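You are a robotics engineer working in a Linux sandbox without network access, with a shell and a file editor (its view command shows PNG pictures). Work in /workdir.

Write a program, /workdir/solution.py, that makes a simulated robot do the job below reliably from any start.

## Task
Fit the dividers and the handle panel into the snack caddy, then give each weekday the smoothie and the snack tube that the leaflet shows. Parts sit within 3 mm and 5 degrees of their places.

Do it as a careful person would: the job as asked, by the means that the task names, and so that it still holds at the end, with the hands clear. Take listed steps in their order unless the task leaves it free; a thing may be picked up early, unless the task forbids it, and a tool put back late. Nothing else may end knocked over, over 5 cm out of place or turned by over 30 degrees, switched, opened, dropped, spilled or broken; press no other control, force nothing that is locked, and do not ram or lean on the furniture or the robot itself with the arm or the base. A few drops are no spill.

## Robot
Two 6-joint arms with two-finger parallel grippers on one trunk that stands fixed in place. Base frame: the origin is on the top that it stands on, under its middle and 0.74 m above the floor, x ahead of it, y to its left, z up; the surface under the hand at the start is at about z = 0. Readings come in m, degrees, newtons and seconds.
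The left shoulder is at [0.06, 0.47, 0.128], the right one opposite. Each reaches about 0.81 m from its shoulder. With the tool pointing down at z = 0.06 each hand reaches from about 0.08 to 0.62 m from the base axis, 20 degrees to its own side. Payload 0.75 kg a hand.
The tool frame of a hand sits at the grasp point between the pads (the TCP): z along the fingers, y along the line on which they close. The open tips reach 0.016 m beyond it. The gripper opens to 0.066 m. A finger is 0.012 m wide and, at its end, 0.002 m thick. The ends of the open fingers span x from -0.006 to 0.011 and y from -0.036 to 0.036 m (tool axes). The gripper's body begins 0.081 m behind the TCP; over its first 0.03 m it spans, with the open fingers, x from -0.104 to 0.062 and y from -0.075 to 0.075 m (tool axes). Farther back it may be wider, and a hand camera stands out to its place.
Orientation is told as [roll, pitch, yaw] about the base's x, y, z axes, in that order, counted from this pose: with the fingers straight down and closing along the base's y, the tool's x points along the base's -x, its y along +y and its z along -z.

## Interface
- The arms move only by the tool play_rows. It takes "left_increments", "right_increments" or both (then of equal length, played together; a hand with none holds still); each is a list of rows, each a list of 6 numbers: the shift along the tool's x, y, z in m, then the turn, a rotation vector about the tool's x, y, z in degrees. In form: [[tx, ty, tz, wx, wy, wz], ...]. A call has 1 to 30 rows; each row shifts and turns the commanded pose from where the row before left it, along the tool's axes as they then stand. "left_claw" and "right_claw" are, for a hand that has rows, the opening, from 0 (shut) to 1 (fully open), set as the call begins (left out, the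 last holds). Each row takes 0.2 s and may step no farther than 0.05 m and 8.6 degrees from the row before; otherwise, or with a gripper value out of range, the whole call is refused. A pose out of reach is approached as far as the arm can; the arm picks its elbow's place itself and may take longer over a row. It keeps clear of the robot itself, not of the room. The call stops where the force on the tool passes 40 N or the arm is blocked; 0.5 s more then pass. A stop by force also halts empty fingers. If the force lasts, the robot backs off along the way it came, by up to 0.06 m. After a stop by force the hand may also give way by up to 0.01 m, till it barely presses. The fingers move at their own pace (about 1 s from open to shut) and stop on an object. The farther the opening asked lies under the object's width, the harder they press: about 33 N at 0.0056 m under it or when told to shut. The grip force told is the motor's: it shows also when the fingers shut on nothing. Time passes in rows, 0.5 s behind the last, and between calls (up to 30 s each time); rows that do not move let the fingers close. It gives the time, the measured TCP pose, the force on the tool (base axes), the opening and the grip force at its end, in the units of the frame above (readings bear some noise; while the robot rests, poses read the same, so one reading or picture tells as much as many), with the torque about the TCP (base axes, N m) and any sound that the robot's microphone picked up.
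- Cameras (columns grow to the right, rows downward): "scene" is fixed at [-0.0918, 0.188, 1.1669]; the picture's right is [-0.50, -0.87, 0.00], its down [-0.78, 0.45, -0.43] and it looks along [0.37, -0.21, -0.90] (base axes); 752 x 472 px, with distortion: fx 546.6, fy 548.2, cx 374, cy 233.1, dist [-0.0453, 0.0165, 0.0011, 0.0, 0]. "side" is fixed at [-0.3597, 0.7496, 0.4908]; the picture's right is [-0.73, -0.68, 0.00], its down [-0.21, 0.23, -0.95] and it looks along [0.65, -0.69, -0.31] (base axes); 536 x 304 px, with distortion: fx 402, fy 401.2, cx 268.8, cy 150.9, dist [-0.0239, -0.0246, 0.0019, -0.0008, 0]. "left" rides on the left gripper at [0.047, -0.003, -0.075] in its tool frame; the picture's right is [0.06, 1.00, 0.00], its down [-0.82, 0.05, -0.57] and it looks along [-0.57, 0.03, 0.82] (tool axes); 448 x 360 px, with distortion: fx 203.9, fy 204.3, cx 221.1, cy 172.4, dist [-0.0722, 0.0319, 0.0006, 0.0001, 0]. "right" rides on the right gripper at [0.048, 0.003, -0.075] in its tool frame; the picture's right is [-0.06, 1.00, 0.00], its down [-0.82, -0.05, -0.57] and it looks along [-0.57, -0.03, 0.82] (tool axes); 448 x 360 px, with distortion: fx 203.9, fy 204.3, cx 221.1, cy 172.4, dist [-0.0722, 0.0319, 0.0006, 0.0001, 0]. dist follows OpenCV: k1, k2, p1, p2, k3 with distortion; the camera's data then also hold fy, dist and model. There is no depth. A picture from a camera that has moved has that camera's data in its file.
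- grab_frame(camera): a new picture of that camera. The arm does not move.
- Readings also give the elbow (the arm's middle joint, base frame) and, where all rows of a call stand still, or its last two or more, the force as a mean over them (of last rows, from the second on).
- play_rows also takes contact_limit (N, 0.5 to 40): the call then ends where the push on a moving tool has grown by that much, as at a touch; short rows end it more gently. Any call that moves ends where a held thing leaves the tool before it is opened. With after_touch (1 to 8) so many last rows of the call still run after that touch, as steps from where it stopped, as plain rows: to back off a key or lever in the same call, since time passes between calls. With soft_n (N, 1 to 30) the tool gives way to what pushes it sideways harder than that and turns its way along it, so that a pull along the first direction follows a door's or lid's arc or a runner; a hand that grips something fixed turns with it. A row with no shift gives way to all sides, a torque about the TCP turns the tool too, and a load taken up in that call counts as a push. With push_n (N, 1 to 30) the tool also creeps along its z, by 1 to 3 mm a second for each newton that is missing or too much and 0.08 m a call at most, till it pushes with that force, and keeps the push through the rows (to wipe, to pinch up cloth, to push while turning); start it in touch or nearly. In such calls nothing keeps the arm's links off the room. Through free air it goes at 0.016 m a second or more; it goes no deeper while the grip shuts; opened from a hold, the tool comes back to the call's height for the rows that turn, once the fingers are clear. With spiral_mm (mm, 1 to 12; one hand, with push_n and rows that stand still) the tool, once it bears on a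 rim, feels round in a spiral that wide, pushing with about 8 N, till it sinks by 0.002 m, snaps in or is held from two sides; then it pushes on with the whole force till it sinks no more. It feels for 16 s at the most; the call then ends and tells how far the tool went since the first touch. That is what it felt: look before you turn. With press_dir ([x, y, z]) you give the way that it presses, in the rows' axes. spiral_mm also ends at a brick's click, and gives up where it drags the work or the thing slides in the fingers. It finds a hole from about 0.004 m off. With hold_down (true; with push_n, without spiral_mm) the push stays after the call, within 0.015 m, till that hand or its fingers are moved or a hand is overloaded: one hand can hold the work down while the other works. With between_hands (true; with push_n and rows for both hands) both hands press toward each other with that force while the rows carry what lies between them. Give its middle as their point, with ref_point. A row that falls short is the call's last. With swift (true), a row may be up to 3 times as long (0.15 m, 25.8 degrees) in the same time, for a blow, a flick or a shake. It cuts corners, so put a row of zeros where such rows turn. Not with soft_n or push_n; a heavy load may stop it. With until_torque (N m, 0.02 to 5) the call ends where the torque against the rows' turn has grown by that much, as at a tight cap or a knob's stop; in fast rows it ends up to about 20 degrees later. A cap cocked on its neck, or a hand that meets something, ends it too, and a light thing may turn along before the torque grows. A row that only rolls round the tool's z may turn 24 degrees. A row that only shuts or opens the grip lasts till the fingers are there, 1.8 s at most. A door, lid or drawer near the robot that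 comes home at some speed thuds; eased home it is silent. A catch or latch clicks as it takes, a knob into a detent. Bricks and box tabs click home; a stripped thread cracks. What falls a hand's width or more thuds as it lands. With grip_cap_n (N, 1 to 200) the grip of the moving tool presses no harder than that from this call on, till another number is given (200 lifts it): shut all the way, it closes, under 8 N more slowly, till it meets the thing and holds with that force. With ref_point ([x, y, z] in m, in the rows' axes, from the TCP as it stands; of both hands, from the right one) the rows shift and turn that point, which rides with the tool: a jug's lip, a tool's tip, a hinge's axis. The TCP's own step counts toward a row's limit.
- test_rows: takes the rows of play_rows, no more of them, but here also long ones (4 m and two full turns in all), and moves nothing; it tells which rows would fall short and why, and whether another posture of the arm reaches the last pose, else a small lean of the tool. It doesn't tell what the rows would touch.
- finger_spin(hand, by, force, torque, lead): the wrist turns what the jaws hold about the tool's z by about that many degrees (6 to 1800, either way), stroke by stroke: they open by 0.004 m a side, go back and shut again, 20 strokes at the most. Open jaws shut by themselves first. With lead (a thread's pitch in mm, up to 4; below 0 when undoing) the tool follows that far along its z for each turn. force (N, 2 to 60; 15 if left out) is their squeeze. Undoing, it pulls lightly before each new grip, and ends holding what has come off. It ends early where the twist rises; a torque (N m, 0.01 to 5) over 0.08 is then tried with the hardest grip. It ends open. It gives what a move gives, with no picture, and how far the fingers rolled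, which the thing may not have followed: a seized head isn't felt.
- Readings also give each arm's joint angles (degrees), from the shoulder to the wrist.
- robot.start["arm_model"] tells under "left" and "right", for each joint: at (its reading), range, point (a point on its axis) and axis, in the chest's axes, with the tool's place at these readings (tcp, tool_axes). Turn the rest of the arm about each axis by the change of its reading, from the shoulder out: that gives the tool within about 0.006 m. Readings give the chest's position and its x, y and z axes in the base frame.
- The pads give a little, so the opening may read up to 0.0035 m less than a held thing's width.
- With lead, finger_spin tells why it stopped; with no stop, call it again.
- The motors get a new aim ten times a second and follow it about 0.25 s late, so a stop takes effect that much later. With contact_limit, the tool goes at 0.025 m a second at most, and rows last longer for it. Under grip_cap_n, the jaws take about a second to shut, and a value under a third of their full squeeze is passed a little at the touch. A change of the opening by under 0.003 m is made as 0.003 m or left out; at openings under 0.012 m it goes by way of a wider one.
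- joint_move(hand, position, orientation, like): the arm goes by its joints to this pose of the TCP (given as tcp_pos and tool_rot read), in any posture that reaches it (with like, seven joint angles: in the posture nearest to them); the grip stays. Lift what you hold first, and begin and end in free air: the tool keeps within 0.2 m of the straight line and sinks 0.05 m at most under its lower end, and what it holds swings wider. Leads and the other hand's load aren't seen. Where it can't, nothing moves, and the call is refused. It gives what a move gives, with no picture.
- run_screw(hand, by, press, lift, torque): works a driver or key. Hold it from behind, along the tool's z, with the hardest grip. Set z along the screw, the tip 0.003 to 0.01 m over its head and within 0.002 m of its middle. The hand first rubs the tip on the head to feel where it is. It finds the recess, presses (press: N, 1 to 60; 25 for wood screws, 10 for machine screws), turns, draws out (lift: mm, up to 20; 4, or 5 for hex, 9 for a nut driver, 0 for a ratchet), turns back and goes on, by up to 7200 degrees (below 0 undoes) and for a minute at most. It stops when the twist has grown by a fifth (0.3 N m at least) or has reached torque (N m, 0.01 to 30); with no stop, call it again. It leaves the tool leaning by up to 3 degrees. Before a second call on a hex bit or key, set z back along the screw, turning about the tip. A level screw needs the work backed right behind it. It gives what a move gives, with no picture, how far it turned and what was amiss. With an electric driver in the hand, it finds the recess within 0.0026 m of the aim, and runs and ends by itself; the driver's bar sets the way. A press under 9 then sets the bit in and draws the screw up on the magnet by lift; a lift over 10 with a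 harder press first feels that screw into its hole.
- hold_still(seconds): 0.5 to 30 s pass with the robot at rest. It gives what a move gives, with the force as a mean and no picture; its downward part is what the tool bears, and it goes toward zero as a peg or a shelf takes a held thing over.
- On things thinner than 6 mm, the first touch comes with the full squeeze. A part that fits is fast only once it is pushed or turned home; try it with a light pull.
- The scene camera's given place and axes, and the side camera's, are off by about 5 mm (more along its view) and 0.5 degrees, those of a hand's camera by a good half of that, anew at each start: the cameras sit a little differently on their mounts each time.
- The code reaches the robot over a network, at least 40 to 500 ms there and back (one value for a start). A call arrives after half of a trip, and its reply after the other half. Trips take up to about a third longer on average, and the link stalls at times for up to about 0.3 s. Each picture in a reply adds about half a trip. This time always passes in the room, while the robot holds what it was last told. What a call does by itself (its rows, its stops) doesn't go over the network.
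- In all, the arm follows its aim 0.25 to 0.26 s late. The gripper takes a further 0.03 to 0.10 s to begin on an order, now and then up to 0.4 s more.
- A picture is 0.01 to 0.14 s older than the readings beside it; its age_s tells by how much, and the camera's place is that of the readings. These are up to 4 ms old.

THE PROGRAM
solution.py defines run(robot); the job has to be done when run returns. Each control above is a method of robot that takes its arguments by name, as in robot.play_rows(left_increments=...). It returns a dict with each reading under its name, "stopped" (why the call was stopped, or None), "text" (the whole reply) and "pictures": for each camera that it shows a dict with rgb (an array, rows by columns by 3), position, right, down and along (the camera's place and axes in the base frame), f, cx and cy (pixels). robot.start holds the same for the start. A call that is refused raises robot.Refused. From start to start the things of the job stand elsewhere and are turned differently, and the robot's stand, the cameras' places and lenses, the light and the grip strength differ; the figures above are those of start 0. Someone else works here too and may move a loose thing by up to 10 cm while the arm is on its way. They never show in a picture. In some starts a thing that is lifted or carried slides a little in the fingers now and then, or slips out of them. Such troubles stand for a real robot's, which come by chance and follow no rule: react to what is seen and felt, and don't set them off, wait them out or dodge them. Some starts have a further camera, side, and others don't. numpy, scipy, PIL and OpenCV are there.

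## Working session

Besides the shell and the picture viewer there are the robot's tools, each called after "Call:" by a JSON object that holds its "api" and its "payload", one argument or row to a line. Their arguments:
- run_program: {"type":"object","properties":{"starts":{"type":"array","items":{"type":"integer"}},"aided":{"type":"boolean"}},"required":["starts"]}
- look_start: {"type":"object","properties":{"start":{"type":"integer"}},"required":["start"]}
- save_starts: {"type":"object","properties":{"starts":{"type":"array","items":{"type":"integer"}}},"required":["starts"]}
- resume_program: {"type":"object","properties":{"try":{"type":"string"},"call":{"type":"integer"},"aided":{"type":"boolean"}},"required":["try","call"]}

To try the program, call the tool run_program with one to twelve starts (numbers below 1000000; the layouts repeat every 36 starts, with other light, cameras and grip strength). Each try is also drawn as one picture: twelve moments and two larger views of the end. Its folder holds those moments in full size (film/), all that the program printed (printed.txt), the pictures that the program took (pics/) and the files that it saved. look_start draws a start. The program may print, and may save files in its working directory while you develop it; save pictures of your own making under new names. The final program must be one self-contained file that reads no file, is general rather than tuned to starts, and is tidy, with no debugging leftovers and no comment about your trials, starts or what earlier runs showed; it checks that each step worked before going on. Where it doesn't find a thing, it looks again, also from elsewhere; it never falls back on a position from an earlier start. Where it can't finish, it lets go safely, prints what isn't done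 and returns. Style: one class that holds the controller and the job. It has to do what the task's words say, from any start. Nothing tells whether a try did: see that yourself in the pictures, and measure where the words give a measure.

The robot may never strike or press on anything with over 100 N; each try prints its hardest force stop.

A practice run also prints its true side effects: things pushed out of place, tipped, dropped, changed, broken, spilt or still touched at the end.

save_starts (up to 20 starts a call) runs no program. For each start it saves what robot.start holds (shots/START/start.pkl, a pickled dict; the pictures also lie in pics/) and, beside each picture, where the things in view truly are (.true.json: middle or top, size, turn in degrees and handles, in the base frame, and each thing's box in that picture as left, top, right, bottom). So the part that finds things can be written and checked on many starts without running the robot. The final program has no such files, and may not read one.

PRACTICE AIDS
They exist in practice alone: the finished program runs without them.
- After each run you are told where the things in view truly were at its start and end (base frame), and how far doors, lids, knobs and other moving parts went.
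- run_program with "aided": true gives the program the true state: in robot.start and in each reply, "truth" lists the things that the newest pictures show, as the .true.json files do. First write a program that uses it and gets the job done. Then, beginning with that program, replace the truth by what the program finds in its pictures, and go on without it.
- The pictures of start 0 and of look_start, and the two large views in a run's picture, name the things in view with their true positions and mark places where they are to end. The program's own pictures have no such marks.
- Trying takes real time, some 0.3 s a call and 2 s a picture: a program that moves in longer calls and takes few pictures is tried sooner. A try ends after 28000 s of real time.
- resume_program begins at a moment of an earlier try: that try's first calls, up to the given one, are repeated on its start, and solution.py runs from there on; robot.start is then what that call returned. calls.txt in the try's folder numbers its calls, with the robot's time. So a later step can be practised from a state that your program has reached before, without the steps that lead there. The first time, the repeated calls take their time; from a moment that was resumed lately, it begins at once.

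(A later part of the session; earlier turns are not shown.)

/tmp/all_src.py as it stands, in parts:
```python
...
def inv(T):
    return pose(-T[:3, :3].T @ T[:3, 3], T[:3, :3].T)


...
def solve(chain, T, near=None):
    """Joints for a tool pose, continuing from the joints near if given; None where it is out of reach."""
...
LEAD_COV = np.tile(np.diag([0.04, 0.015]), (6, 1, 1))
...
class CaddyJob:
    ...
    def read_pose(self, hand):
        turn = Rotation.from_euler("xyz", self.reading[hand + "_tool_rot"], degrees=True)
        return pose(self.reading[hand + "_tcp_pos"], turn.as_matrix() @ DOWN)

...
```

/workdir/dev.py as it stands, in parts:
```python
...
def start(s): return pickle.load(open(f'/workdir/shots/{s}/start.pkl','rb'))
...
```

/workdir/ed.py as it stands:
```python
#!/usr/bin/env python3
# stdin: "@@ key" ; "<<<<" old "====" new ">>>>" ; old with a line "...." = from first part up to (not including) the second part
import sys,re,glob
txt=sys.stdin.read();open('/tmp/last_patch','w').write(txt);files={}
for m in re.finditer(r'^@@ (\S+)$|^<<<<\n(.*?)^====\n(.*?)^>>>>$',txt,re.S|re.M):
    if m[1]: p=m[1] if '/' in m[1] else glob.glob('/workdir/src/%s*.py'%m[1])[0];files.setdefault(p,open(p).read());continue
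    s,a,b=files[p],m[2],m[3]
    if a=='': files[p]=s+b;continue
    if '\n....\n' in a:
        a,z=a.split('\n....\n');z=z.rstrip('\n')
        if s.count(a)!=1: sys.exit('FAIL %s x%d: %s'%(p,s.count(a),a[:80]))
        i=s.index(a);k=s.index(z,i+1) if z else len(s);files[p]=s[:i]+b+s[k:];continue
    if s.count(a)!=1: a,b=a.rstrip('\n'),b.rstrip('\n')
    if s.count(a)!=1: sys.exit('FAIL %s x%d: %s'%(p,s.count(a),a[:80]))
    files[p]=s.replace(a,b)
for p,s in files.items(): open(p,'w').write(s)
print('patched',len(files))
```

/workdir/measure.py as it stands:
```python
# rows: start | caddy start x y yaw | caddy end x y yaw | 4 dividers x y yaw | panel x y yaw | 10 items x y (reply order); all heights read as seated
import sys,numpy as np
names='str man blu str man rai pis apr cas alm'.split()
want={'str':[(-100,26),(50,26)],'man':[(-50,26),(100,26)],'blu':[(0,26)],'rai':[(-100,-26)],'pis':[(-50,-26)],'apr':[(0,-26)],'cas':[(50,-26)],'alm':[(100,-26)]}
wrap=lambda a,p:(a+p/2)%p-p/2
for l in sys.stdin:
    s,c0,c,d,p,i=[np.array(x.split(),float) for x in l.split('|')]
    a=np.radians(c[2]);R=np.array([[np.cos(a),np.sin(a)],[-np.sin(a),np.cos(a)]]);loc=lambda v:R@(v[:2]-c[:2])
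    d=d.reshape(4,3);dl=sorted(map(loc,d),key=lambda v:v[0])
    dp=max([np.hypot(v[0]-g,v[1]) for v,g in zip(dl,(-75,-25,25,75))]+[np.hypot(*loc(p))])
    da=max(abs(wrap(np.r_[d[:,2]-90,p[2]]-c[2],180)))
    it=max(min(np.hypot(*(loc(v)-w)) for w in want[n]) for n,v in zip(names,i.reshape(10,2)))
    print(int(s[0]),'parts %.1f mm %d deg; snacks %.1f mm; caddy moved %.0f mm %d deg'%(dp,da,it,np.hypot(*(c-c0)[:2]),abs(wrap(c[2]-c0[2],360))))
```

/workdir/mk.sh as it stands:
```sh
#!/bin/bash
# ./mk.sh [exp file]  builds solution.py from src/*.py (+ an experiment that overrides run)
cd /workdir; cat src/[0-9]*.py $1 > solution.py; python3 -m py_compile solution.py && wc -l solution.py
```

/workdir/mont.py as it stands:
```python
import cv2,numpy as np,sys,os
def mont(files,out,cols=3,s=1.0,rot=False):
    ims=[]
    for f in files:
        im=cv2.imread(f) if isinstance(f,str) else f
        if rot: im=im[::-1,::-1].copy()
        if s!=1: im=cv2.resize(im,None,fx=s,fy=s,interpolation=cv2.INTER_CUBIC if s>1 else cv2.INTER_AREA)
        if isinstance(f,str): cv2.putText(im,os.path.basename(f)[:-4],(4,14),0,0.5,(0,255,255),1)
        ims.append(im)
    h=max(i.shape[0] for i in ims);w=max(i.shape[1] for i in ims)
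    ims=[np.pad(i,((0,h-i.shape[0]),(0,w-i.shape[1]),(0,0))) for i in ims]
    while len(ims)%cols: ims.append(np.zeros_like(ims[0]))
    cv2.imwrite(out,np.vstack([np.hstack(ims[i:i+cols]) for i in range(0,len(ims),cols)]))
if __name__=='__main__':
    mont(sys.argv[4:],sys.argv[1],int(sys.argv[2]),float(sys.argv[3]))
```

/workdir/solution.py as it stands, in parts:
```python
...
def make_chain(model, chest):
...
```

View /workdir/runs/040_start90966/film.png

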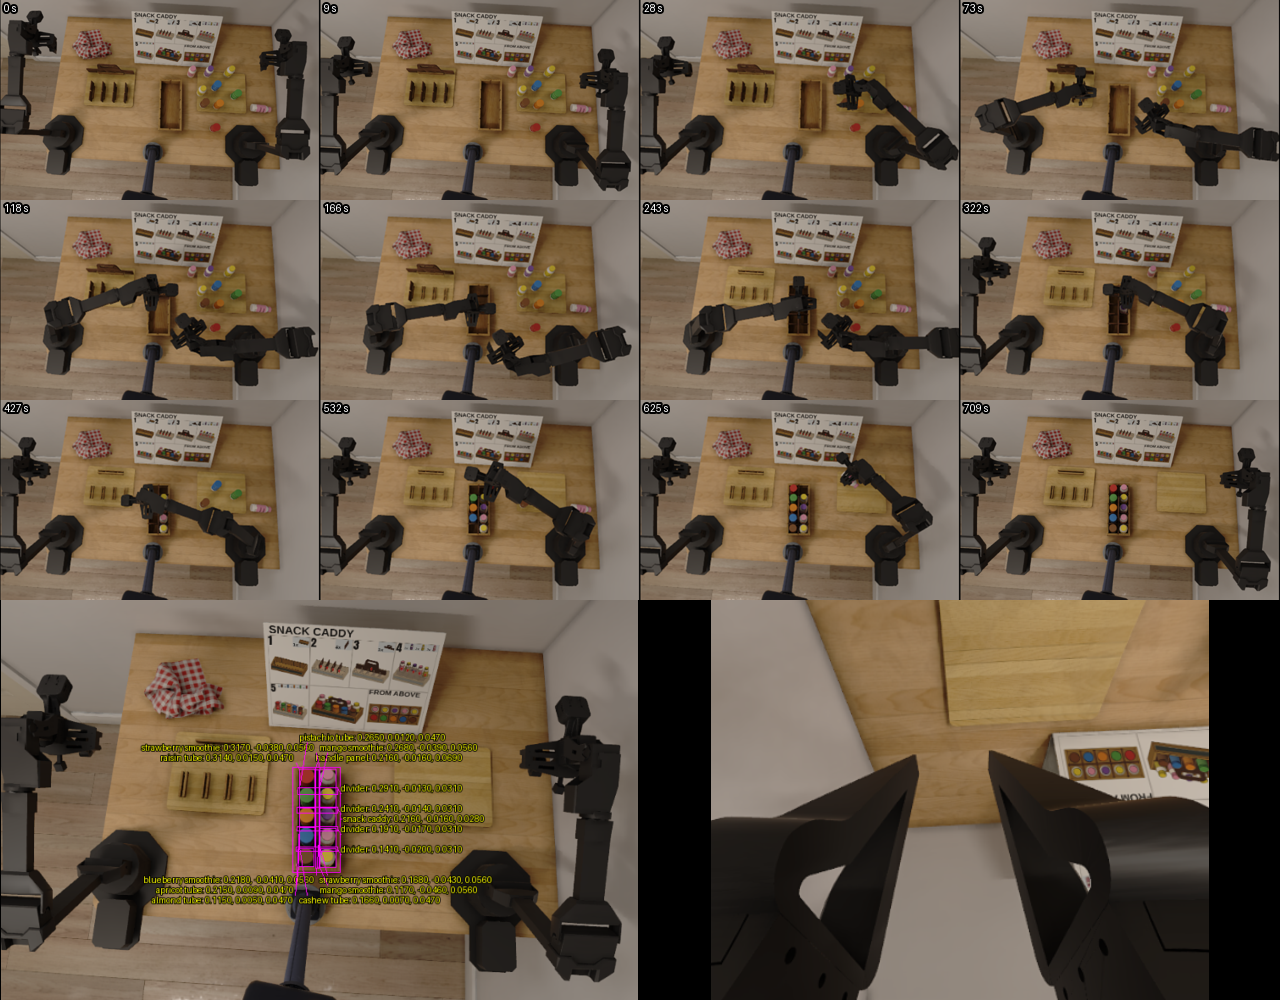

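```bash
cd /workdir && head -70 runs/040_start90966/calls.txt | cut -c1-110 | grep -v grab_frame; python3 - <<'E'
import pickle,numpy as np,glob
np.set_printoptions(precision=4,suppress=True,linewidth=160)
import solution as S
s=pickle.load(open('shots/122016/start.pkl','rb'))
for h in S.HANDS:
    print(h,s[h+'_tcp_pos'],s[h+'_tool_rot'],s[h+'_joint angles'],s[h+'_elbow'],s[h+'_opening'])
    c=S.make_chain(s['arm_model'][h],np.array(s['chest position']));print(c.upper,c.fore,c.hand,c.bend,c.limits.T)
rows=[]
for f in glob.glob('shots/*/start.pkl'):
    s=pickle.load(open(f,'rb'))
    for h in S.HANDS: rows.append(np.r_[s[h+'_joint angles'],s[h+'_tcp_pos'],s[h+'_tool_rot'],s[h+'_opening']])
rows=np.array(rows);print(len(rows))
for k in(0,1): print(np.percentile(rows[k::2],[0,5,50,95,100],axis=0).round(2))
E
```

```text
2 1.3 s joint_move
3 3.7 s play_rows
4 4.5 s joint_move
5 6.5 s play_rows
13 13.8 s play_rows
15 15.5 s play_rows
17 19.5 s play_rows
21 27.8 s play_rows
23 32.1 s play_rows
24 36.3 s play_rows
26 41.5 s play_rows
28 44.1 s play_rows
29 45.0 s play_rows
30 51.6 s play_rows
31 52.8 s play_rows
34 60.4 s play_rows
36 62.0 s play_rows
38 63.5 s play_rows
39 64.6 s play_rows
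40 65.6 s play_rows
41 66.8 s play_rows
42 68.5 s play_rows
43 73.3 s play_rows
45 80.2 s play_rows
46 81.7 s play_rows
49 83.4 s play_rows
50 84.4 s play_rows
51 85.4 s play_rows
54 90.1 s play_rows
56 93.5 s play_rows
59 95.4 s play_rows
60 97.4 s play_rows
63 104.1 s play_rows
65 105.7 s play_rows
67 107.2 s play_rows
68 108.2 s play_rows
69 109.8 s play_rows
70 111.4 s play_rows
left [0.288, -0.0015, 0.2307] [0.3, 0.2, -0.4] [64.2, 47.8, 0.0, 13.2, 0.1, 119.3, 63.8] [0.174, 0.2339, 0.2851] 0.0659
0.3058495054761409 0.3000057666112437 0.19970340507863157 11.220814202747476 [[-175. -104.    2. -175. -105. -175.]
 [ 175.   70.  178.  175.  126.  175.]]
right [0.2832, -0.3084, 0.3296] [-0.6, 0.9, 0.1] [35.8, -12.2, 0.0, 83.6, 0.1, 109.7, 35.7] [0.056, -0.4731, 0.4339] 0.0659
0.3058445520194859 0.3000632766601072 0.199837258788245 11.232084010644357 [[-175. -104.    2. -175. -105. -175.]
 [ 175.   70.  178.  175.  126.  175.]]
74
[[ -0.4   -3.8    0.    13.2   -0.2   85.4   -0.4    0.29  -0.     0.2   -0.1    0.2   -0.6    0.07]
 [ -0.32  -3.8    0.    16.8   -0.2   85.5   -0.4    0.29  -0.     0.2   -0.1    0.6   -0.52   0.07]
 [  0.2   -3.6    0.    89.    -0.1   95.8   -0.3    0.39   0.47   0.23   0.1    1.2   -0.1    0.07]
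 [ 64.2   46.9    0.    99.5    0.1  117.78  63.62   0.4    0.47   0.29   1.2    1.3    0.1    0.07]
 [ 64.3   47.8    0.    99.6    0.1  119.3   63.8    0.4    0.47   0.3    1.2    1.3    0.2    0.07]]
[[ -0.4  -25.6    0.    78.5   -0.2   85.5   -0.4    0.25  -0.47   0.2   -0.7    0.7   -0.1    0.07]
 [  4.3  -24.5    0.    81.98  -0.12  95.58   4.1    0.25  -0.45   0.26  -0.62   0.7    0.     0.07]
 [ 19.1  -16.5    0.    93.8    0.   103.1   19.     0.3   -0.39   0.3   -0.4    1.     0.1    0.07]
 [ 36.14  -3.58   0.   104.78   0.1  114.84  36.02   0.39  -0.3    0.35  -0.08   1.2    0.22   0.07]
 [ 37.2   -2.7    0.   107.4    0.1  115.1   36.9    0.4   -0.28   0.36   0.     1.3    0.3    0.07]]
```

View /workdir/shots/122016/pics/000_scene.png

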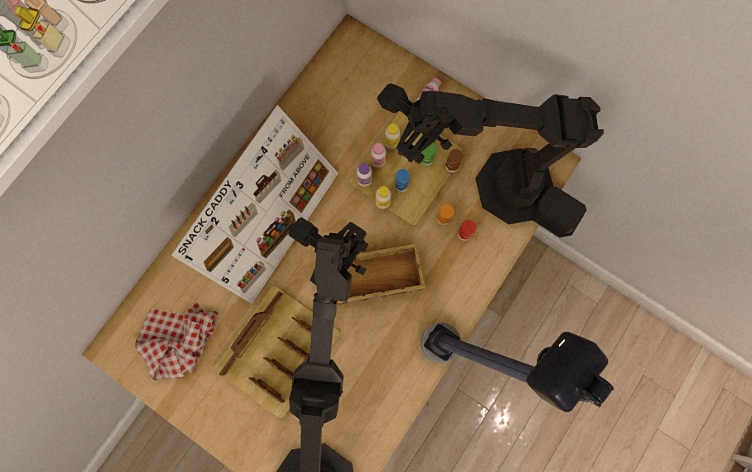

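```bash
cd /workdir && ./ed.py <<'E'
@@ 50
<<<<
            self.arms[hand] = Record(chain=chain, q=solve(chain, T), command=T, adrift=True, mount=inv(T) @ camera.T,
                                     lead=np.zeros((6, 2)), lead_cov=LEAD_COV.copy())
====
            self.arms[hand] = Record(chain=chain, q=self.read_joints(hand, chain), command=T, adrift=True,
                                     mount=inv(T) @ camera.T, lead=np.zeros((6, 2)), lead_cov=LEAD_COV.copy())
>>>>
<<<<
    def opening(self, hand):
====
    def read_joints(self, hand, chain):
        """The joints by the tool's reading, which is the finer one; with the arm stretched, by their own."""
        told = np.delete(self.reading[hand + "_joint angles"], 2) * chain.signs
        q = solve(chain, self.read_pose(hand), told)
        return told if q is None or abs(q - told).max() > 3 else q

    def opening(self, hand):
>>>>
<<<<
            told = np.delete(reading[hand + "_joint angles"], 2) * arm.chain.signs
            q = solve(arm.chain, self.read_pose(hand), told)
            q = told if q is None or abs(q - told).max() > 3 else q
====
            q = self.read_joints(hand, arm.chain)
>>>>
E
grep -n "solve(\|reach(" src/*.py | grep -v "linalg" | cut -c1-170; python3 - <<'E'
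import pickle,glob
for n in range(36):
    s=pickle.load(open('shots/%d/start.pkl'%n,'rb'))
    if s['left_joint angles'][3]<60: print(n,s['left_joint angles'],s['left_tcp_pos'])
E
```

```text
patched 1
src/00_geometry.py:138:def solve(chain, T, near=None):
src/00_geometry.py:201:def reach(chain, T, room=3.0):
src/00_geometry.py:203:    q = solve(chain, T)
src/00_geometry.py:211:        q = solve(chain, goal, q)
src/00_geometry.py:222:        higher = off_the_wall(chain, solve(chain, raised(T, min(0.02, height - T[2, 3])), way[-1]))
src/50_robot.py:53:        q = solve(chain, self.read_pose(hand), told)
src/50_robot.py:324:            if reach(arm.chain, T) is not None and gripper_gap(T, FULL_OPENING, obstacles) > 0.02:
src/50_robot.py:402:        turn, q = Rotation.from_matrix(T[:3, :3] @ DOWN).as_euler("xyz", degrees=True), solve(arm.chain, T)
src/50_robot.py:510:            q = solve(self.arms[hand].chain, T, way[-1])
src/50_robot.py:529:                middle = solve(arm.chain, self.park_pose(hand))[:5]
src/50_robot.py:547:        if joint_room(chain, solve(chain, T)) < -3:
src/50_robot.py:549:        return way_aloft(chain, solve(chain, T), T[2, 3] + height)[::-1]
src/60_parts.py:34:                way = [reach(arm.chain, T @ grip, 5) for T in (raised(stations[0], 0.05), *stations)]
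src/60_parts.py:90:        return [T for T in turns if reach(self.arms[hand].chain, T @ grip) is not None]
src/60_parts.py:107:            least = min(joint_room(chain, solve(chain, raised(tool, height))) for height in (0, RIM + 0.01))
src/70_filling.py:18:            q, above = (solve(arm.chain, raised(tool, height)) for height in (0, DEPTH + 0.01 if cell else 0.03))
src/70_filling.py:214:            if reach(self.arms[item.on].chain, end, -2) is not None:
4 [63.9, 41.4, 0.0, 27.1, 0.1, 112.8, 63.4] [0.2874, 0.0052, 0.2235]
14 [64.2, 46.7, 0.0, 17.2, 0.1, 117.6, 63.6] [0.2875, -0.0011, 0.2234]
35 [64.3, 47.7, 0.0, 15.2, 0.1, 118.5, 63.7] [0.2872, -0.0022, 0.2232]
```

```bash
cd /workdir && cat > runs/040_rows.txt <<'E'
452659|231 -8 22|232 -12 22|162 -40 -68 208 -21 -68 255 -3 -68 302 16 -68|232 -12 -158|268 30 175 -6 222 11 129 -25 316 50 149 -72 194 -54 241 -37 290 -17 335 2
324183|220 -78 -160|204 -67 -140|148 -116 -50 185 -84 -50 223 -52 -50 261 -19 -49|205 -67 41|183 -120 259 -55 220 -87 298 -22 145 -151 264 17 227 -14 188 -49 150 -81 112 -112
44049|348 -49 -58|345 -41 -57|304 21 -147 331 -20 -146 359 -63 -147 386 -104 -147|345 -42 124|394 -69 339 14 366 -27 311 55 422 -110 269 28 296 -14 323 -56 351 -98 378 -139
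90966|243 -75 -179|216 -16 -177|141 -20 -87 191 -17 -87 241 -14 -87 291 -13 -87|216 -16 -177|168 -43 268 -39 218 -41 317 -38 117 -46 314 15 265 12 215 9 166 7 115 5
705695|297 -59 7|296 -30 -4|221 -25 -93 270 -29 -93 321 -32 -94 370 -35 -94|296 -30 176|346 -7 246 -2 297 -4 198 2 397 -11 195 -50 244 -53 293 -55 344 -58 394 -61
530647|296 -58 -18|297 -56 -17|226 -34 -107 273 -49 -107 321 -64 -107 370 -78 -107|298 -56 163|353 -47 258 -15 306 -32 209 -1 400 -62 194 -52 242 -66 290 -81 339 -95 384 -110
664330|234 -45 -124|234 -48 -123|193 -111 -33 220 -69 -33 247 -27 -33 274 14 -33|234 -48 57|227 -105 201 -145 256 -63 309 23 284 -21 266 49 240 7 213 -35 185 -76 158 -117
958873|239 -56 63|238 -58 63|204 -125 -27 226 -81 -27 248 -36 -27 271 8 -27|237 -59 63|236 -2 191 -90 214 -47 170 -136 259 43 215 -158 238 -115 261 -70 283 -25 306 18
404219|231 -55 8|230 -40 -1|156 -38 -91 206 -40 -91 256 -41 -91 306 -42 -91|230 -41 179|282 -15 181 -13 232 -14 131 -12 331 -17 131 -64 179 -65 230 -68 280 -67 329 -69
280312|298 -28 145|296 -23 155|274 -12 -115 318 -34 -115 229 8 -115 364 -56 -115|296 -23 155|240 -26 331 -67 284 -47 375 -90 195 -5 398 -43 352 -22 307 0 262 21 217 41
739945|267 21 170|268 22 170|195 34 -100 244 26 -100 293 17 -100 343 9 -100|269 22 170|216 5 314 -12 265 -3 363 -21 165 14 373 30 322 38 274 46 224 57 175 64
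E
python3 measure.py < runs/040_rows.txt | tee runs/040_measured.txt; sed -n 1,110p src/60_parts.py; ls runs/040_start90966/pics | head -60 | tr '\n' ' '
```

```text
452659 parts 0.9 mm 0 deg; snacks 1.9 mm; caddy moved 4 mm 0 deg
324183 parts 1.7 mm 1 deg; snacks 2.0 mm; caddy moved 19 mm 20 deg
44049 parts 1.1 mm 1 deg; snacks 2.4 mm; caddy moved 9 mm 1 deg
90966 parts 0.9 mm 0 deg; snacks 1.7 mm; caddy moved 65 mm 2 deg
705695 parts 1.3 mm 1 deg; snacks 2.4 mm; caddy moved 29 mm 11 deg
530647 parts 1.3 mm 0 deg; snacks 1.9 mm; caddy moved 2 mm 1 deg
664330 parts 1.2 mm 0 deg; snacks 1.8 mm; caddy moved 3 mm 1 deg
958873 parts 1.4 mm 0 deg; snacks 1.6 mm; caddy moved 2 mm 0 deg
404219 parts 1.2 mm 0 deg; snacks 2.1 mm; caddy moved 15 mm 9 deg
280312 parts 1.3 mm 0 deg; snacks 1.9 mm; caddy moved 5 mm 10 deg
739945 parts 1.3 mm 0 deg; snacks 2.2 mm; caddy moved 1 mm 0 deg

    # ------------------------------------------------------------ moving the caddy

    def bring_caddy(self, suits):
        """Slides the caddy, if need be, to the place nearest to its own that suits(place, with a margin or not)."""
        shifts = np.array([(x, y, yaw) for x in np.arange(-10, 6) * 0.015 for y in np.arange(-4, 11) * 0.015
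                           for yaw in np.arange(-9, 10) * 10.0])
        for _ in range(3):
            places = self.home + shifts[np.argsort(shifted(0, shifts))]
            if suits(self.x[SLOT["caddy"]], False):
                return
            points = np.vstack([self.obstacles("caddy", *self.contents()).points] + [
                apply(self.frame(name), edge_points(FIXTURES[name])) for name in self.found & {"rack", "board"}])
            points = points[points[:, 2] < RIM]
            suited = (place for place in places if self.way_is_free(place, points) and suits(place, True))
            if not any(self.slide_caddy(place) for place in suited):
                break
        raise RuntimeError("the caddy cannot be brought to a suitable place")

    def contents(self):
        return [thing for thing in self.things() if thing.on == "caddy"]

    def way_is_free(self, goal, points):
        gaps = [(abs(apply(inv(flat_pose(*place)), points)[:, :2]) - (LENGTH, WIDTH)).max(1).min()
                for place in np.linspace(self.x[SLOT["caddy"]], goal, 7)]
        return min(gaps[1:]) > min(gaps[0] - 0.002, 0.008)

    def slide_caddy(self, goal):
        """Pinches a wall and slides the caddy to the goal (x, y, yaw); False if no hand can."""
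        stations = [flat_pose(*place) for place in np.linspace(self.x[SLOT["caddy"]], goal, 7)]
        inside, outside = self.obstacles("caddy"), self.obstacles("caddy", *self.contents())
        for grip in wall_grips():
            for hand, arm in self.arms.items():
                way = [reach(arm.chain, T @ grip, 5) for T in (raised(stations[0], 0.05), *stations)]
                if (not self.held(hand) and all(q is not None for q in way) and abs(np.diff(way, axis=0)).max() < 60
                        and gripper_gap(stations[0] @ grip, 0.028, inside) > 0.003
                        and all(gripper_gap(T @ grip, 0.028, outside) > 0.005 for T in stations)):
                    self.drag(hand, grip, goal)
                    return True
        return False

    def drag(self, hand, grip, goal):
        self.park(OTHER[hand])
        for camera in islice(self.caddy_views(hand, 55), 1):
            self.check("caddy", camera)
        self.travel(hand, raised(self.frame("caddy") @ grip, 0.05), 0.028)
        self.check("caddy", self.snap(hand))
        self.settle(hand, raised(self.frame("caddy") @ grip, 0.035), 0.0015)
        self.move(hand, self.frame("caddy") @ grip)
        if self.grip(hand, 0) < WALL - 0.002:
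            raise RuntimeError("the fingers have missed the caddy's wall")
        start = self.x[SLOT["caddy"]]
        count = int(np.linalg.norm((goal - start) / (0.008, 0.008, 3))) + 2
        try:
            self.trace(hand, [flat_pose(*place) @ grip for place in np.linspace(start, goal, count)[1:]])
        finally:
            T = self.frame(hand) @ inv(grip)
            self.doubt("caddy", (0.005, 0.005, 4), (*T[:2, 3], goal[2] + wrap(bearing(T[:, 0]) - goal[2])))
        self.grip(hand, 0.028)
        self.move(hand, raised(self.frame(hand), 0.05))
        self.check("caddy", self.snap(hand))
        self.park(hand)

    # ------------------------------------------------------------ dividers and panel

    def assemble(self):
        for part in self.parts:
            if part.on in ("base", None):
                self.fetch_fallen(part)
            if part.on == "caddy":
                continue
            self.bring_caddy(self.suits_assembly)
            hand, grip, seat = self.seat_plan(part, self.free_seats(part)[0], self.frame("caddy"), 3)
            if part.on == "rack":
                self.pick_plate(part, hand, grip)
            self.post_observer(OTHER[hand], self.frame("caddy") @ seat, grip)
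            self.seat_plate(part, hand, seat)

    def free_seats(self, part):
        """The seats that are left for a part, those far from the right hand's camera first."""
        if part.size is PANEL:
            return SEATS[4:]
        taken, shoulder = [other.T[0, 3] for other in self.contents()], self.arms["right"].chain.shoulder
        seats = [seat for seat in SEATS[:4] if all(abs(seat[0, 3] - x) > 0.01 for x in taken)]
        return sorted(seats, key=lambda seat: -np.linalg.norm((self.frame("caddy") @ seat)[:3, 3] - shoulder))

    def pick_poses(self, part, hand, grip):
        """Of the two poses that stand for a plate, as its faces are alike, those in which a hand reaches that grip."""
        turns = (self.place(part), self.place(part) @ flat_pose(0, 0, 180))
        return [T for T in turns if reach(self.arms[hand].chain, T @ grip) is not None]

    def plate_holds(self, part):
        """The hands and grips by which a part is held or may be taken."""
        if part.on in HANDS:
            return [(part.on, part.taken.grip)]
        if part.on == "rack":
            return [("left", grip) for grip in plate_grips(part.size)]
        obstacles = self.obstacles(part)
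        return [(hand, grip) for hand, grip in product(HANDS, plate_grips(part.size) + bar_grips())
                if any(gripper_gap(T @ grip, 0.025, obstacles) > -0.001 for T in self.pick_poses(part, hand, grip))]

    def seat_plan(self, part, seat, caddy, room):
        """The best hand and grip for a seat, and the seat turned to suit them; None if no arm has that much room."""
        plans = []
        for (hand, grip), turned in product(self.plate_holds(part), (seat, seat @ flat_pose(0, 0, 180))):
            chain, tool = self.arms[hand].chain, caddy @ turned @ grip
            least = min(joint_room(chain, solve(chain, raised(tool, height))) for height in (0, RIM + 0.01))
            if least > room:
                plans.append((min(least, 25) - 0.5 * (180 - tilt(grip)) + 20 * (hand == "left"), hand, grip, turned))
        return max(plans, key=lambda plan: plan[0])[1:] if plans else None
000_left.json 000_left.png 000_right.json 000_right.png 000_scene.json 000_scene.png 000_side.json 000_side.png 001_scene.json 001_scene.png 007_scene.json 007_scene.png 008_scene.json 008_scene.png 009_scene.json 009_scene.png 010_scene.json 010_scene.png 011_scene.json 011_scene.png 012_left.json 012_left.png 013_right.json 013_right.png 015_right.json 015_right.png 018_right.json 018_right.png 020_scene.json 020_scene.png 021_scene.json 021_scene.png 022_scene.json 022_scene.png 025_right.json 025_right.png 029_left.json 029_left.png 032_left.json 032_left.png 038_scene.json 038_scene.png 039_scene.json 039_scene.png 042_left.json 042_left.png 044_left.json 044_left.png 053_right.json 053_right.png 057_right.json 057_right.png 058_left.json 058_left.png 063_right.json 063_right.png 064_left.json 064_left.png 066_right.json 066_right.png 
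```

Call:
{"api": "save_starts", "payload": {
  "starts": [600001,600002,600003,600004,600005,600006,600007,600008,600009,600010,600011,600012,600013,600014,600015,600016,600017,600018,600019,600020]
}}

```text
shots/600001: start.pkl, pics/000_scene.true.json, pics/000_right.true.json, pics/000_left.true.json, pics/000_side.true.json
shots/600002: start.pkl, pics/000_scene.true.json, pics/000_right.true.json, pics/000_left.true.json, pics/000_side.true.json
shots/600003: start.pkl, pics/000_scene.true.json, pics/000_right.true.json, pics/000_left.true.json, pics/000_side.true.json
shots/600004: start.pkl, pics/000_scene.true.json, pics/000_right.true.json, pics/000_left.true.json, pics/000_side.true.json
shots/600005: start.pkl, pics/000_scene.true.json, pics/000_right.true.json, pics/000_left.true.json, pics/000_side.true.json
shots/600006: start.pkl, pics/000_scene.true.json, pics/000_right.true.json, pics/000_left.true.json, pics/000_side.true.json
shots/600007: start.pkl, pics/000_scene.true.json, pics/000_right.true.json, pics/000_left.true.json, pics/000_side.true.json
shots/600008: start.pkl, pics/000_scene.true.json, pics/000_right.true.json, pics/000_left.true.json, pics/000_side.true.json
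shots/600009: start.pkl, pics/000_scene.true.json, pics/000_right.true.json, pics/000_left.true.json, pics/000_side.true.json
shots/600010: start.pkl, pics/000_scene.true.json, pics/000_right.true.json, pics/000_left.true.json, pics/000_side.true.json
shots/600011: start.pkl, pics/000_scene.true.json, pics/000_right.true.json, pics/000_left.true.json, pics/000_side.true.json
shots/600012: start.pkl, pics/000_scene.true.json, pics/000_right.true.json, pics/000_left.true.json, pics/000_side.true.json
shots/600013: start.pkl, pics/000_scene.true.json, pics/000_right.true.json, pics/000_left.true.json, pics/000_side.true.json
shots/600014: start.pkl, pics/000_scene.true.json, pics/000_right.true.json, pics/000_left.true.json, pics/000_side.true.json
shots/600015: start.pkl, pics/000_scene.true.json, pics/000_right.true.json, pics/000_left.true.json, pics/000_side.true.json
shots/600016: start.pkl, pics/000_scene.true.json, pics/000_right.true.json, pics/000_left.true.json, pics/000_side.true.json
shots/600017: start.pkl, pics/000_scene.true.json, pics/000_right.true.json, pics/000_left.true.json, pics/000_side.true.json
shots/600018: start.pkl, pics/000_scene.true.json, pics/000_right.true.json, pics/000_left.true.json, pics/000_side.true.json
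shots/600019: start.pkl, pics/000_scene.true.json, pics/000_right.true.json, pics/000_left.true.json, pics/000_side.true.json
shots/600020: start.pkl, pics/000_scene.true.json, pics/000_right.true.json, pics/000_left.true.json, pics/000_side.true.json
```

Call:
{"api": "save_starts", "payload": {
  "starts": [600021,600022,600023,600024,600025,600026,600027,600028,600029,600030,600031,600032,600033,600034,600035,600036,600037,600038,600039,600040]
}}

```text
shots/600021: start.pkl, pics/000_scene.true.json, pics/000_right.true.json, pics/000_left.true.json, pics/000_side.true.json
shots/600022: start.pkl, pics/000_scene.true.json, pics/000_right.true.json, pics/000_left.true.json, pics/000_side.true.json
shots/600023: start.pkl, pics/000_scene.true.json, pics/000_right.true.json, pics/000_left.true.json, pics/000_side.true.json
shots/600024: start.pkl, pics/000_scene.true.json, pics/000_right.true.json, pics/000_left.true.json, pics/000_side.true.json
shots/600025: start.pkl, pics/000_scene.true.json, pics/000_right.true.json, pics/000_left.true.json, pics/000_side.true.json
shots/600026: start.pkl, pics/000_scene.true.json, pics/000_right.true.json, pics/000_left.true.json, pics/000_side.true.json
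shots/600027: start.pkl, pics/000_scene.true.json, pics/000_right.true.json, pics/000_left.true.json, pics/000_side.true.json
shots/600028: start.pkl, pics/000_scene.true.json, pics/000_right.true.json, pics/000_left.true.json, pics/000_side.true.json
shots/600029: start.pkl, pics/000_scene.true.json, pics/000_right.true.json, pics/000_left.true.json, pics/000_side.true.json
shots/600030: start.pkl, pics/000_scene.true.json, pics/000_right.true.json, pics/000_left.true.json, pics/000_side.true.json
shots/600031: start.pkl, pics/000_scene.true.json, pics/000_right.true.json, pics/000_left.true.json, pics/000_side.true.json
shots/600032: start.pkl, pics/000_scene.true.json, pics/000_right.true.json, pics/000_left.true.json, pics/000_side.true.json
shots/600033: start.pkl, pics/000_scene.true.json, pics/000_right.true.json, pics/000_left.true.json, pics/000_side.true.json
shots/600034: start.pkl, pics/000_scene.true.json, pics/000_right.true.json, pics/000_left.true.json, pics/000_side.true.json
shots/600035: start.pkl, pics/000_scene.true.json, pics/000_right.true.json, pics/000_left.true.json, pics/000_side.true.json
shots/600036: start.pkl, pics/000_scene.true.json, pics/000_right.true.json, pics/000_left.true.json, pics/000_side.true.json
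shots/600037: start.pkl, pics/000_scene.true.json, pics/000_right.true.json, pics/000_left.true.json, pics/000_side.true.json
shots/600038: start.pkl, pics/000_scene.true.json, pics/000_right.true.json, pics/000_left.true.json, pics/000_side.true.json
shots/600039: start.pkl, pics/000_scene.true.json, pics/000_right.true.json, pics/000_left.true.json, pics/000_side.true.json
shots/600040: start.pkl, pics/000_scene.true.json, pics/000_right.true.json, pics/000_left.true.json, pics/000_side.true.json
```

Call:
{"api": "save_starts", "payload": {
  "starts": [600041,600042,600043,600044,600045,600046,600047,600048,600049,600050,600051,600052,600053,600054,600055,600056,600057,600058,600059,600060]
}}

```text
shots/600041: start.pkl, pics/000_scene.true.json, pics/000_right.true.json, pics/000_left.true.json, pics/000_side.true.json
shots/600042: start.pkl, pics/000_scene.true.json, pics/000_right.true.json, pics/000_left.true.json, pics/000_side.true.json
shots/600043: start.pkl, pics/000_scene.true.json, pics/000_right.true.json, pics/000_left.true.json, pics/000_side.true.json
shots/600044: start.pkl, pics/000_scene.true.json, pics/000_right.true.json, pics/000_left.true.json, pics/000_side.true.json
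shots/600045: start.pkl, pics/000_scene.true.json, pics/000_right.true.json, pics/000_left.true.json, pics/000_side.true.json
shots/600046: start.pkl, pics/000_scene.true.json, pics/000_right.true.json, pics/000_left.true.json, pics/000_side.true.json
shots/600047: start.pkl, pics/000_scene.true.json, pics/000_right.true.json, pics/000_left.true.json, pics/000_side.true.json
shots/600048: start.pkl, pics/000_scene.true.json, pics/000_right.true.json, pics/000_left.true.json, pics/000_side.true.json
shots/600049: start.pkl, pics/000_scene.true.json, pics/000_right.true.json, pics/000_left.true.json, pics/000_side.true.json
shots/600050: start.pkl, pics/000_scene.true.json, pics/000_right.true.json, pics/000_left.true.json, pics/000_side.true.json
shots/600051: start.pkl, pics/000_scene.true.json, pics/000_right.true.json, pics/000_left.true.json, pics/000_side.true.json
shots/600052: start.pkl, pics/000_scene.true.json, pics/000_right.true.json, pics/000_left.true.json, pics/000_side.true.json
shots/600053: start.pkl, pics/000_scene.true.json, pics/000_right.true.json, pics/000_left.true.json, pics/000_side.true.json
shots/600054: start.pkl, pics/000_scene.true.json, pics/000_right.true.json, pics/000_left.true.json, pics/000_side.true.json
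shots/600055: start.pkl, pics/000_scene.true.json, pics/000_right.true.json, pics/000_left.true.json, pics/000_side.true.json
shots/600056: start.pkl, pics/000_scene.true.json, pics/000_right.true.json, pics/000_left.true.json, pics/000_side.true.json
shots/600057: start.pkl, pics/000_scene.true.json, pics/000_right.true.json, pics/000_left.true.json, pics/000_side.true.json
shots/600058: start.pkl, pics/000_scene.true.json, pics/000_right.true.json, pics/000_left.true.json, pics/000_side.true.json
shots/600059: start.pkl, pics/000_scene.true.json, pics/000_right.true.json, pics/000_left.true.json, pics/000_side.true.json
shots/600060: start.pkl, pics/000_scene.true.json, pics/000_right.true.json, pics/000_left.true.json, pics/000_side.true.json
```

Call:
{"api": "save_starts", "payload": {
  "starts": [600061,600062,600063,600064,600065,600066,600067,600068,600069,600070,600071,600072,600073,600074,600075,600076,600077,600078,600079,600080]
}}

```text
shots/600061: start.pkl, pics/000_scene.true.json, pics/000_right.true.json, pics/000_left.true.json, pics/000_side.true.json
shots/600062: start.pkl, pics/000_scene.true.json, pics/000_right.true.json, pics/000_left.true.json, pics/000_side.true.json
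shots/600063: start.pkl, pics/000_scene.true.json, pics/000_right.true.json, pics/000_left.true.json, pics/000_side.true.json
shots/600064: start.pkl, pics/000_scene.true.json, pics/000_right.true.json, pics/000_left.true.json, pics/000_side.true.json
shots/600065: start.pkl, pics/000_scene.true.json, pics/000_right.true.json, pics/000_left.true.json, pics/000_side.true.json
shots/600066: start.pkl, pics/000_scene.true.json, pics/000_right.true.json, pics/000_left.true.json, pics/000_side.true.json
shots/600067: start.pkl, pics/000_scene.true.json, pics/000_right.true.json, pics/000_left.true.json, pics/000_side.true.json
shots/600068: start.pkl, pics/000_scene.true.json, pics/000_right.true.json, pics/000_left.true.json, pics/000_side.true.json
shots/600069: start.pkl, pics/000_scene.true.json, pics/000_right.true.json, pics/000_left.true.json, pics/000_side.true.json
shots/600070: start.pkl, pics/000_scene.true.json, pics/000_right.true.json, pics/000_left.true.json, pics/000_side.true.json
shots/600071: start.pkl, pics/000_scene.true.json, pics/000_right.true.json, pics/000_left.true.json, pics/000_side.true.json
shots/600072: start.pkl, pics/000_scene.true.json, pics/000_right.true.json, pics/000_left.true.json, pics/000_side.true.json
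shots/600073: start.pkl, pics/000_scene.true.json, pics/000_right.true.json, pics/000_left.true.json, pics/000_side.true.json
shots/600074: start.pkl, pics/000_scene.true.json, pics/000_right.true.json, pics/000_left.true.json, pics/000_side.true.json
shots/600075: start.pkl, pics/000_scene.true.json, pics/000_right.true.json, pics/000_left.true.json, pics/000_side.true.json
shots/600076: start.pkl, pics/000_scene.true.json, pics/000_right.true.json, pics/000_left.true.json, pics/000_side.true.json
shots/600077: start.pkl, pics/000_scene.true.json, pics/000_right.true.json, pics/000_left.true.json, pics/000_side.true.json
shots/600078: start.pkl, pics/000_scene.true.json, pics/000_right.true.json, pics/000_left.true.json, pics/000_side.true.json
shots/600079: start.pkl, pics/000_scene.true.json, pics/000_right.true.json, pics/000_left.true.json, pics/000_side.true.json
shots/600080: start.pkl, pics/000_scene.true.json, pics/000_right.true.json, pics/000_left.true.json, pics/000_side.true.json
```

Call:
{"api": "save_starts", "payload": {
  "starts": [600081,600082,600083,600084,600085,600086,600087,600088,600089,600090,600091,600092,600093,600094,600095,600096,600097,600098,600099,600100]
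}}

```text
shots/600081: start.pkl, pics/000_scene.true.json, pics/000_right.true.json, pics/000_left.true.json, pics/000_side.true.json
shots/600082: start.pkl, pics/000_scene.true.json, pics/000_right.true.json, pics/000_left.true.json, pics/000_side.true.json
shots/600083: start.pkl, pics/000_scene.true.json, pics/000_right.true.json, pics/000_left.true.json, pics/000_side.true.json
shots/600084: start.pkl, pics/000_scene.true.json, pics/000_right.true.json, pics/000_left.true.json, pics/000_side.true.json
shots/600085: start.pkl, pics/000_scene.true.json, pics/000_right.true.json, pics/000_left.true.json, pics/000_side.true.json
shots/600086: start.pkl, pics/000_scene.true.json, pics/000_right.true.json, pics/000_left.true.json, pics/000_side.true.json
shots/600087: start.pkl, pics/000_scene.true.json, pics/000_right.true.json, pics/000_left.true.json, pics/000_side.true.json
shots/600088: start.pkl, pics/000_scene.true.json, pics/000_right.true.json, pics/000_left.true.json, pics/000_side.true.json
shots/600089: start.pkl, pics/000_scene.true.json, pics/000_right.true.json, pics/000_left.true.json, pics/000_side.true.json
shots/600090: start.pkl, pics/000_scene.true.json, pics/000_right.true.json, pics/000_left.true.json, pics/000_side.true.json
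shots/600091: start.pkl, pics/000_scene.true.json, pics/000_right.true.json, pics/000_left.true.json, pics/000_side.true.json
shots/600092: start.pkl, pics/000_scene.true.json, pics/000_right.true.json, pics/000_left.true.json, pics/000_side.true.json
shots/600093: start.pkl, pics/000_scene.true.json, pics/000_right.true.json, pics/000_left.true.json, pics/000_side.true.json
shots/600094: start.pkl, pics/000_scene.true.json, pics/000_right.true.json, pics/000_left.true.json, pics/000_side.true.json
shots/600095: start.pkl, pics/000_scene.true.json, pics/000_right.true.json, pics/000_left.true.json, pics/000_side.true.json
shots/600096: start.pkl, pics/000_scene.true.json, pics/000_right.true.json, pics/000_left.true.json, pics/000_side.true.json
shots/600097: start.pkl, pics/000_scene.true.json, pics/000_right.true.json, pics/000_left.true.json, pics/000_side.true.json
shots/600098: start.pkl, pics/000_scene.true.json, pics/000_right.true.json, pics/000_left.true.json, pics/000_side.true.json
shots/600099: start.pkl, pics/000_scene.true.json, pics/000_right.true.json, pics/000_left.true.json, pics/000_side.true.json
shots/600100: start.pkl, pics/000_scene.true.json, pics/000_right.true.json, pics/000_left.true.json, pics/000_side.true.json
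```

```bash
cd /workdir && ./mk.sh && python3 - <<'E'
import pickle,numpy as np,glob
np.set_printoptions(precision=3,suppress=True,linewidth=160)
rows=[];cams=[]
for f in sorted(glob.glob('shots/6000*/start.pkl')+glob.glob('shots/600100/start.pkl')):
    s=pickle.load(open(f,'rb'))
    for h in('left','right'):
        rows.append(np.r_[s[h+'_joint angles'],s[h+'_tcp_pos'],s[h+'_tool_rot'],s[h+'_opening']])
        if s[h+'_joint angles'][3]<60: print(f[6:12],h,s[h+'_joint angles'],s[h+'_tcp_pos'],s[h+'_tool_rot'])
    c=s['pictures']['scene'];cams.append(np.r_[int(f[6:12]),c['position'],c['along'],c['f'],c['rgb'].shape[:2],c['rgb'].mean((0,1))])
rows=np.array(rows);cams=np.array(cams)
for k in(0,1): print(np.percentile(rows[k::2],[0,100],axis=0).round(2))
print(np.percentile(cams[:,1:],[0,5,50,95,100],axis=0).round(2));print(cams[cams[:,1:].argmin(0),0].astype(int),cams[cams[:,1:].argmax(0),0].astype(int))
E
python3 mont.py v/m.png 2 0.8 runs/040_start90966/pics/022_scene.png runs/040_start90966/pics/038_scene.png
```

```text
2360 solution.py
600009 left [64.2, 47.3, 0.0, 16.2, 0.1, 118.0, 63.8] [0.2876, -0.002, 0.2225] [1.2, 0.7, -0.4]
600020 left [64.2, 44.8, 0.0, 20.8, 0.0, 115.8, 63.6] [0.2876, 0.0002, 0.2232] [1.2, 0.6, -0.5]
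600036 left [64.2, 47.5, 0.0, 15.5, 0.1, 118.5, 63.8] [0.2877, -0.0014, 0.2237] [1.3, 0.6, -0.4]
600053 left [64.2, 44.7, 0.0, 20.9, 0.0, 115.8, 63.6] [0.2877, 0.0006, 0.2231] [1.3, 0.6, -0.5]
600056 left [63.5, 36.9, 0.0, 35.6, 0.0, 109.0, 63.0] [0.2867, 0.0147, 0.223] [1.3, 0.7, -0.5]
600061 left [64.2, 46.9, 0.0, 16.7, 0.1, 117.6, 63.8] [0.2878, -0.0024, 0.2232] [1.0, 0.5, -0.4]
600069 left [64.2, 46.2, 0.0, 17.9, 0.1, 117.2, 63.7] [0.2876, -0.0009, 0.2235] [1.2, 0.6, -0.4]
600074 left [64.2, 47.0, 0.0, 16.4, 0.1, 117.9, 63.8] [0.2877, -0.0016, 0.2234] [1.2, 0.7, -0.4]
600092 left [63.8, 39.5, 0.0, 30.9, 0.0, 111.1, 63.3] [0.2871, 0.0087, 0.2232] [1.3, 0.7, -0.5]
600099 left [64.2, 46.4, 0.0, 17.6, 0.1, 117.3, 63.7] [0.2877, -0.0008, 0.2229] [1.2, 0.7, -0.4]
[[ -0.4   -3.9    0.    15.5   -0.2   85.4   -0.5    0.29  -0.     0.2   -0.2    0.5   -0.7    0.07]
 [ 64.2   47.5    0.    99.5    0.2  118.5   63.8    0.4    0.47   0.3    1.3    1.3    0.2    0.07]]
[[ -7.6  -26.6    0.    75.4   -0.2   85.5   -7.4    0.25  -0.51   0.2   -0.8    0.7   -0.5    0.07]
 [ 36.8   -2.1    0.   110.4    0.2  115.1   36.5    0.4   -0.29   0.36   0.2    1.3    0.6    0.07]]
[[ -0.24  -0.34   1.07  -0.18  -0.32  -1.   328.2  472.   752.    99.65  86.68  66.94]
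 [ -0.18  -0.22   1.08  -0.12  -0.21  -0.99 389.44 472.   752.   110.74  94.19  73.01]
 [ -0.01   0.04   1.16   0.26  -0.06  -0.96 540.85 472.   752.   125.5  106.45  86.09]
 [  0.42   0.2    1.5    0.37   0.11  -0.92 602.3  472.   752.   150.14 136.15 117.82]
 [  0.46   0.24   1.53   0.39   0.2   -0.92 602.3  472.   752.   172.75 145.36 125.09]]
[600084 600056 600074 600062 600074 600065 600065 600001 600001 600099 600019 600062] [600056 600013 600088 600057 600008 600057 600007 600001 600001 600029 600029 600023]
```

View /workdir/v/m.png

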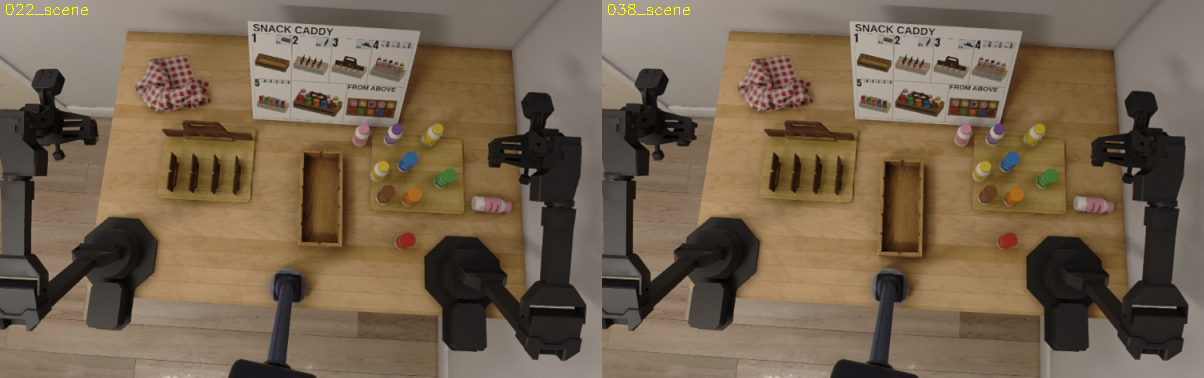

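```bash
cd /workdir && cat dev.py | head -40; head -30 t46.py; python3 -c "
import json;d=json.load(open('shots/600001/pics/000_scene.true.json'));print(str(d)[:900])"
```

```text
import os;os.environ["OMP_NUM_THREADS"]="1";os.environ["OPENBLAS_NUM_THREADS"]="1"
import glob
_S=os.environ.get('SRC','src');_F='/tmp/all_%s.py'%_S.replace('/','_');_T=''.join(open(f).read() for f in sorted(glob.glob('/workdir/%s/[0-8]*.py'%_S)))
open(_F,'w').write(_T);exec(compile(_T,_F,'exec'))
import pickle,json,time,sys
from mont import mont
cv2.setNumThreads(1)
np.set_printoptions(precision=3,suppress=True,linewidth=200)
def canvas(cam,s=1.0,gamma=0.8):
    im=np.clip((cam.rgb[...,::-1]/255.)**gamma*255,0,255).astype(np.uint8)
    return cv2.resize(im,None,fx=s,fy=s,interpolation=cv2.INTER_CUBIC)
def show(sights,x,s=1.0,im=None):
    cam=sights[0].camera
    if im is None: im=canvas(cam,s)
    for si in sights:
        if si.camera is not cam: continue
        sample_edges(si,x);o,st=colour_steps(cam,si.pixels,si.normals,si.polarity,3)
        for p,m in zip(si.pixels,(st*np.exp(-0.5*(o/0.9)**2)).max(1)):
            cv2.circle(im,tuple((((p+0.5)*s-0.5)*8).astype(int)),6 if s<2 else 8,(0,255,0) if m>0.4 else (0,0,255),-1,cv2.LINE_AA,3)
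    return im
def readpose(r,h): return pose(r[h+'_tcp_pos'],Rotation.from_euler('xyz',r[h+'_tool_rot'],degrees=True).as_matrix()@DOWN)
def start(s): return pickle.load(open(f'/workdir/shots/{s}/start.pkl','rb'))
def truth(s): return json.load(open(f'/workdir/shots/{s}/pics/000_scene.true.json'))['things']
class _U(pickle.Unpickler):
    def find_class(s,m,n): return globals()[n] if m in('__main__','<run_path>') else super().find_class(m,n)
def snapshot(run,n):
    d=_U(open(f'/workdir/runs/{run}/s{n:03d}.pkl','rb')).load()
    j=CaddyJob.__new__(CaddyJob);j.__dict__.update(d['state']);j.reading=d['reading']
    for i in j.items: i.__dict__.setdefault('stray',False);i.__dict__.setdefault('clarity',1.3)
    j.parts[4].shape=panel_shape()
    if len(j.x)<len(SCALE):
        k=len(j.x);c=np.diag(SCALE**2);c[:k,:k]=j.cov;j.cov=c;j.x=np.r_[j.x,np.zeros(len(SCALE)-k)]
    j.x=j.x[:len(SCALE)];j.cov=j.cov[:len(SCALE),:len(SCALE)]
    d['pic']['rgb']=cv2.imdecode(d['pic']['rgb'],1) if d['pic']['rgb'].ndim<3 else d['pic']['rgb']
    cam=make_camera(d['pic']);cam.name=d['name']+' camera';cam.T=j.frame(cam.name);cam.n=n
    return j,cam,d['truth']
def stream(f):
    F=open(f,'rb')
    while 1:
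        try: yield pickle.load(F)
# survey regression: t46.py out runs...
exec(open("dev.py").read())
import re
out={};t0=time.time()
for f in sorted(sum([glob.glob(f'runs/{r}_start*/log.txt') for r in sys.argv[2:]],[])):
    run=f.split('/')[1]
    for n in map(int,re.findall(r'survey (\d+)',open(f).read())):
        j,cam,tr=snapshot(run,n)
        if 'board' not in j.found: continue
        res=[]
        for it in j.survey(cam):
            P=j.place(it);m=apply(P,(0,0,it.size.height/2))
            c=[(np.linalg.norm(m-t['centre']),abs(t['tilt']-tilt(P))) for t in tr if t['name']==it.name]
            res.append((it.name,*(min(c) if c else (9,0))))
        out[run,n,cam.name[0]]=res
pickle.dump(out,open(sys.argv[1],'wb'));print(len(out),time.time()-t0)
{'time_s': 0.0, 'things': [{'name': 'snack caddy', 'centre': [0.235, -0.043, 0.028], 'size': [0.264, 0.116, 0.056], 'yaw': -176.0, 'tilt': 0, 'foot_top_z': [0.0, 0.056], 'box': [327, 204, 393, 342]}, {'name': 'divider', 'centre': [0.293, 0.342, 0.034], 'size': [0.103, 0.004, 0.049], 'yaw': 0.0, 'tilt': 0, 'foot_top_z': [0.009, 0.058], 'box': [169, 196, 189, 251]}, {'name': 'divider', 'centre': [0.293, 0.282, 0.034], 'size': [0.103, 0.004, 0.049], 'yaw': 0.0, 'tilt': 0, 'foot_top_z': [0.009, 0.058], 'box': [198, 199, 217, 255]}, {'name': 'divider', 'centre': [0.293, 0.222, 0.034], 'size': [0.103, 0.004, 0.049], 'yaw': 0.0, 'tilt': 0, 'foot_top_z': [0.009, 0.058], 'box': [227, 202, 244, 258]}, {'name': 'divider', 'centre': [0.293, 0.162, 0.034], 'size': [0.103, 0.004, 0.049], 'yaw': 0.0, 'tilt': 0, 'foot_top_z': [0.009, 0.058], 'box': [257, 205, 272, 260]}, {'name': 'handle panel', 'centre
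```

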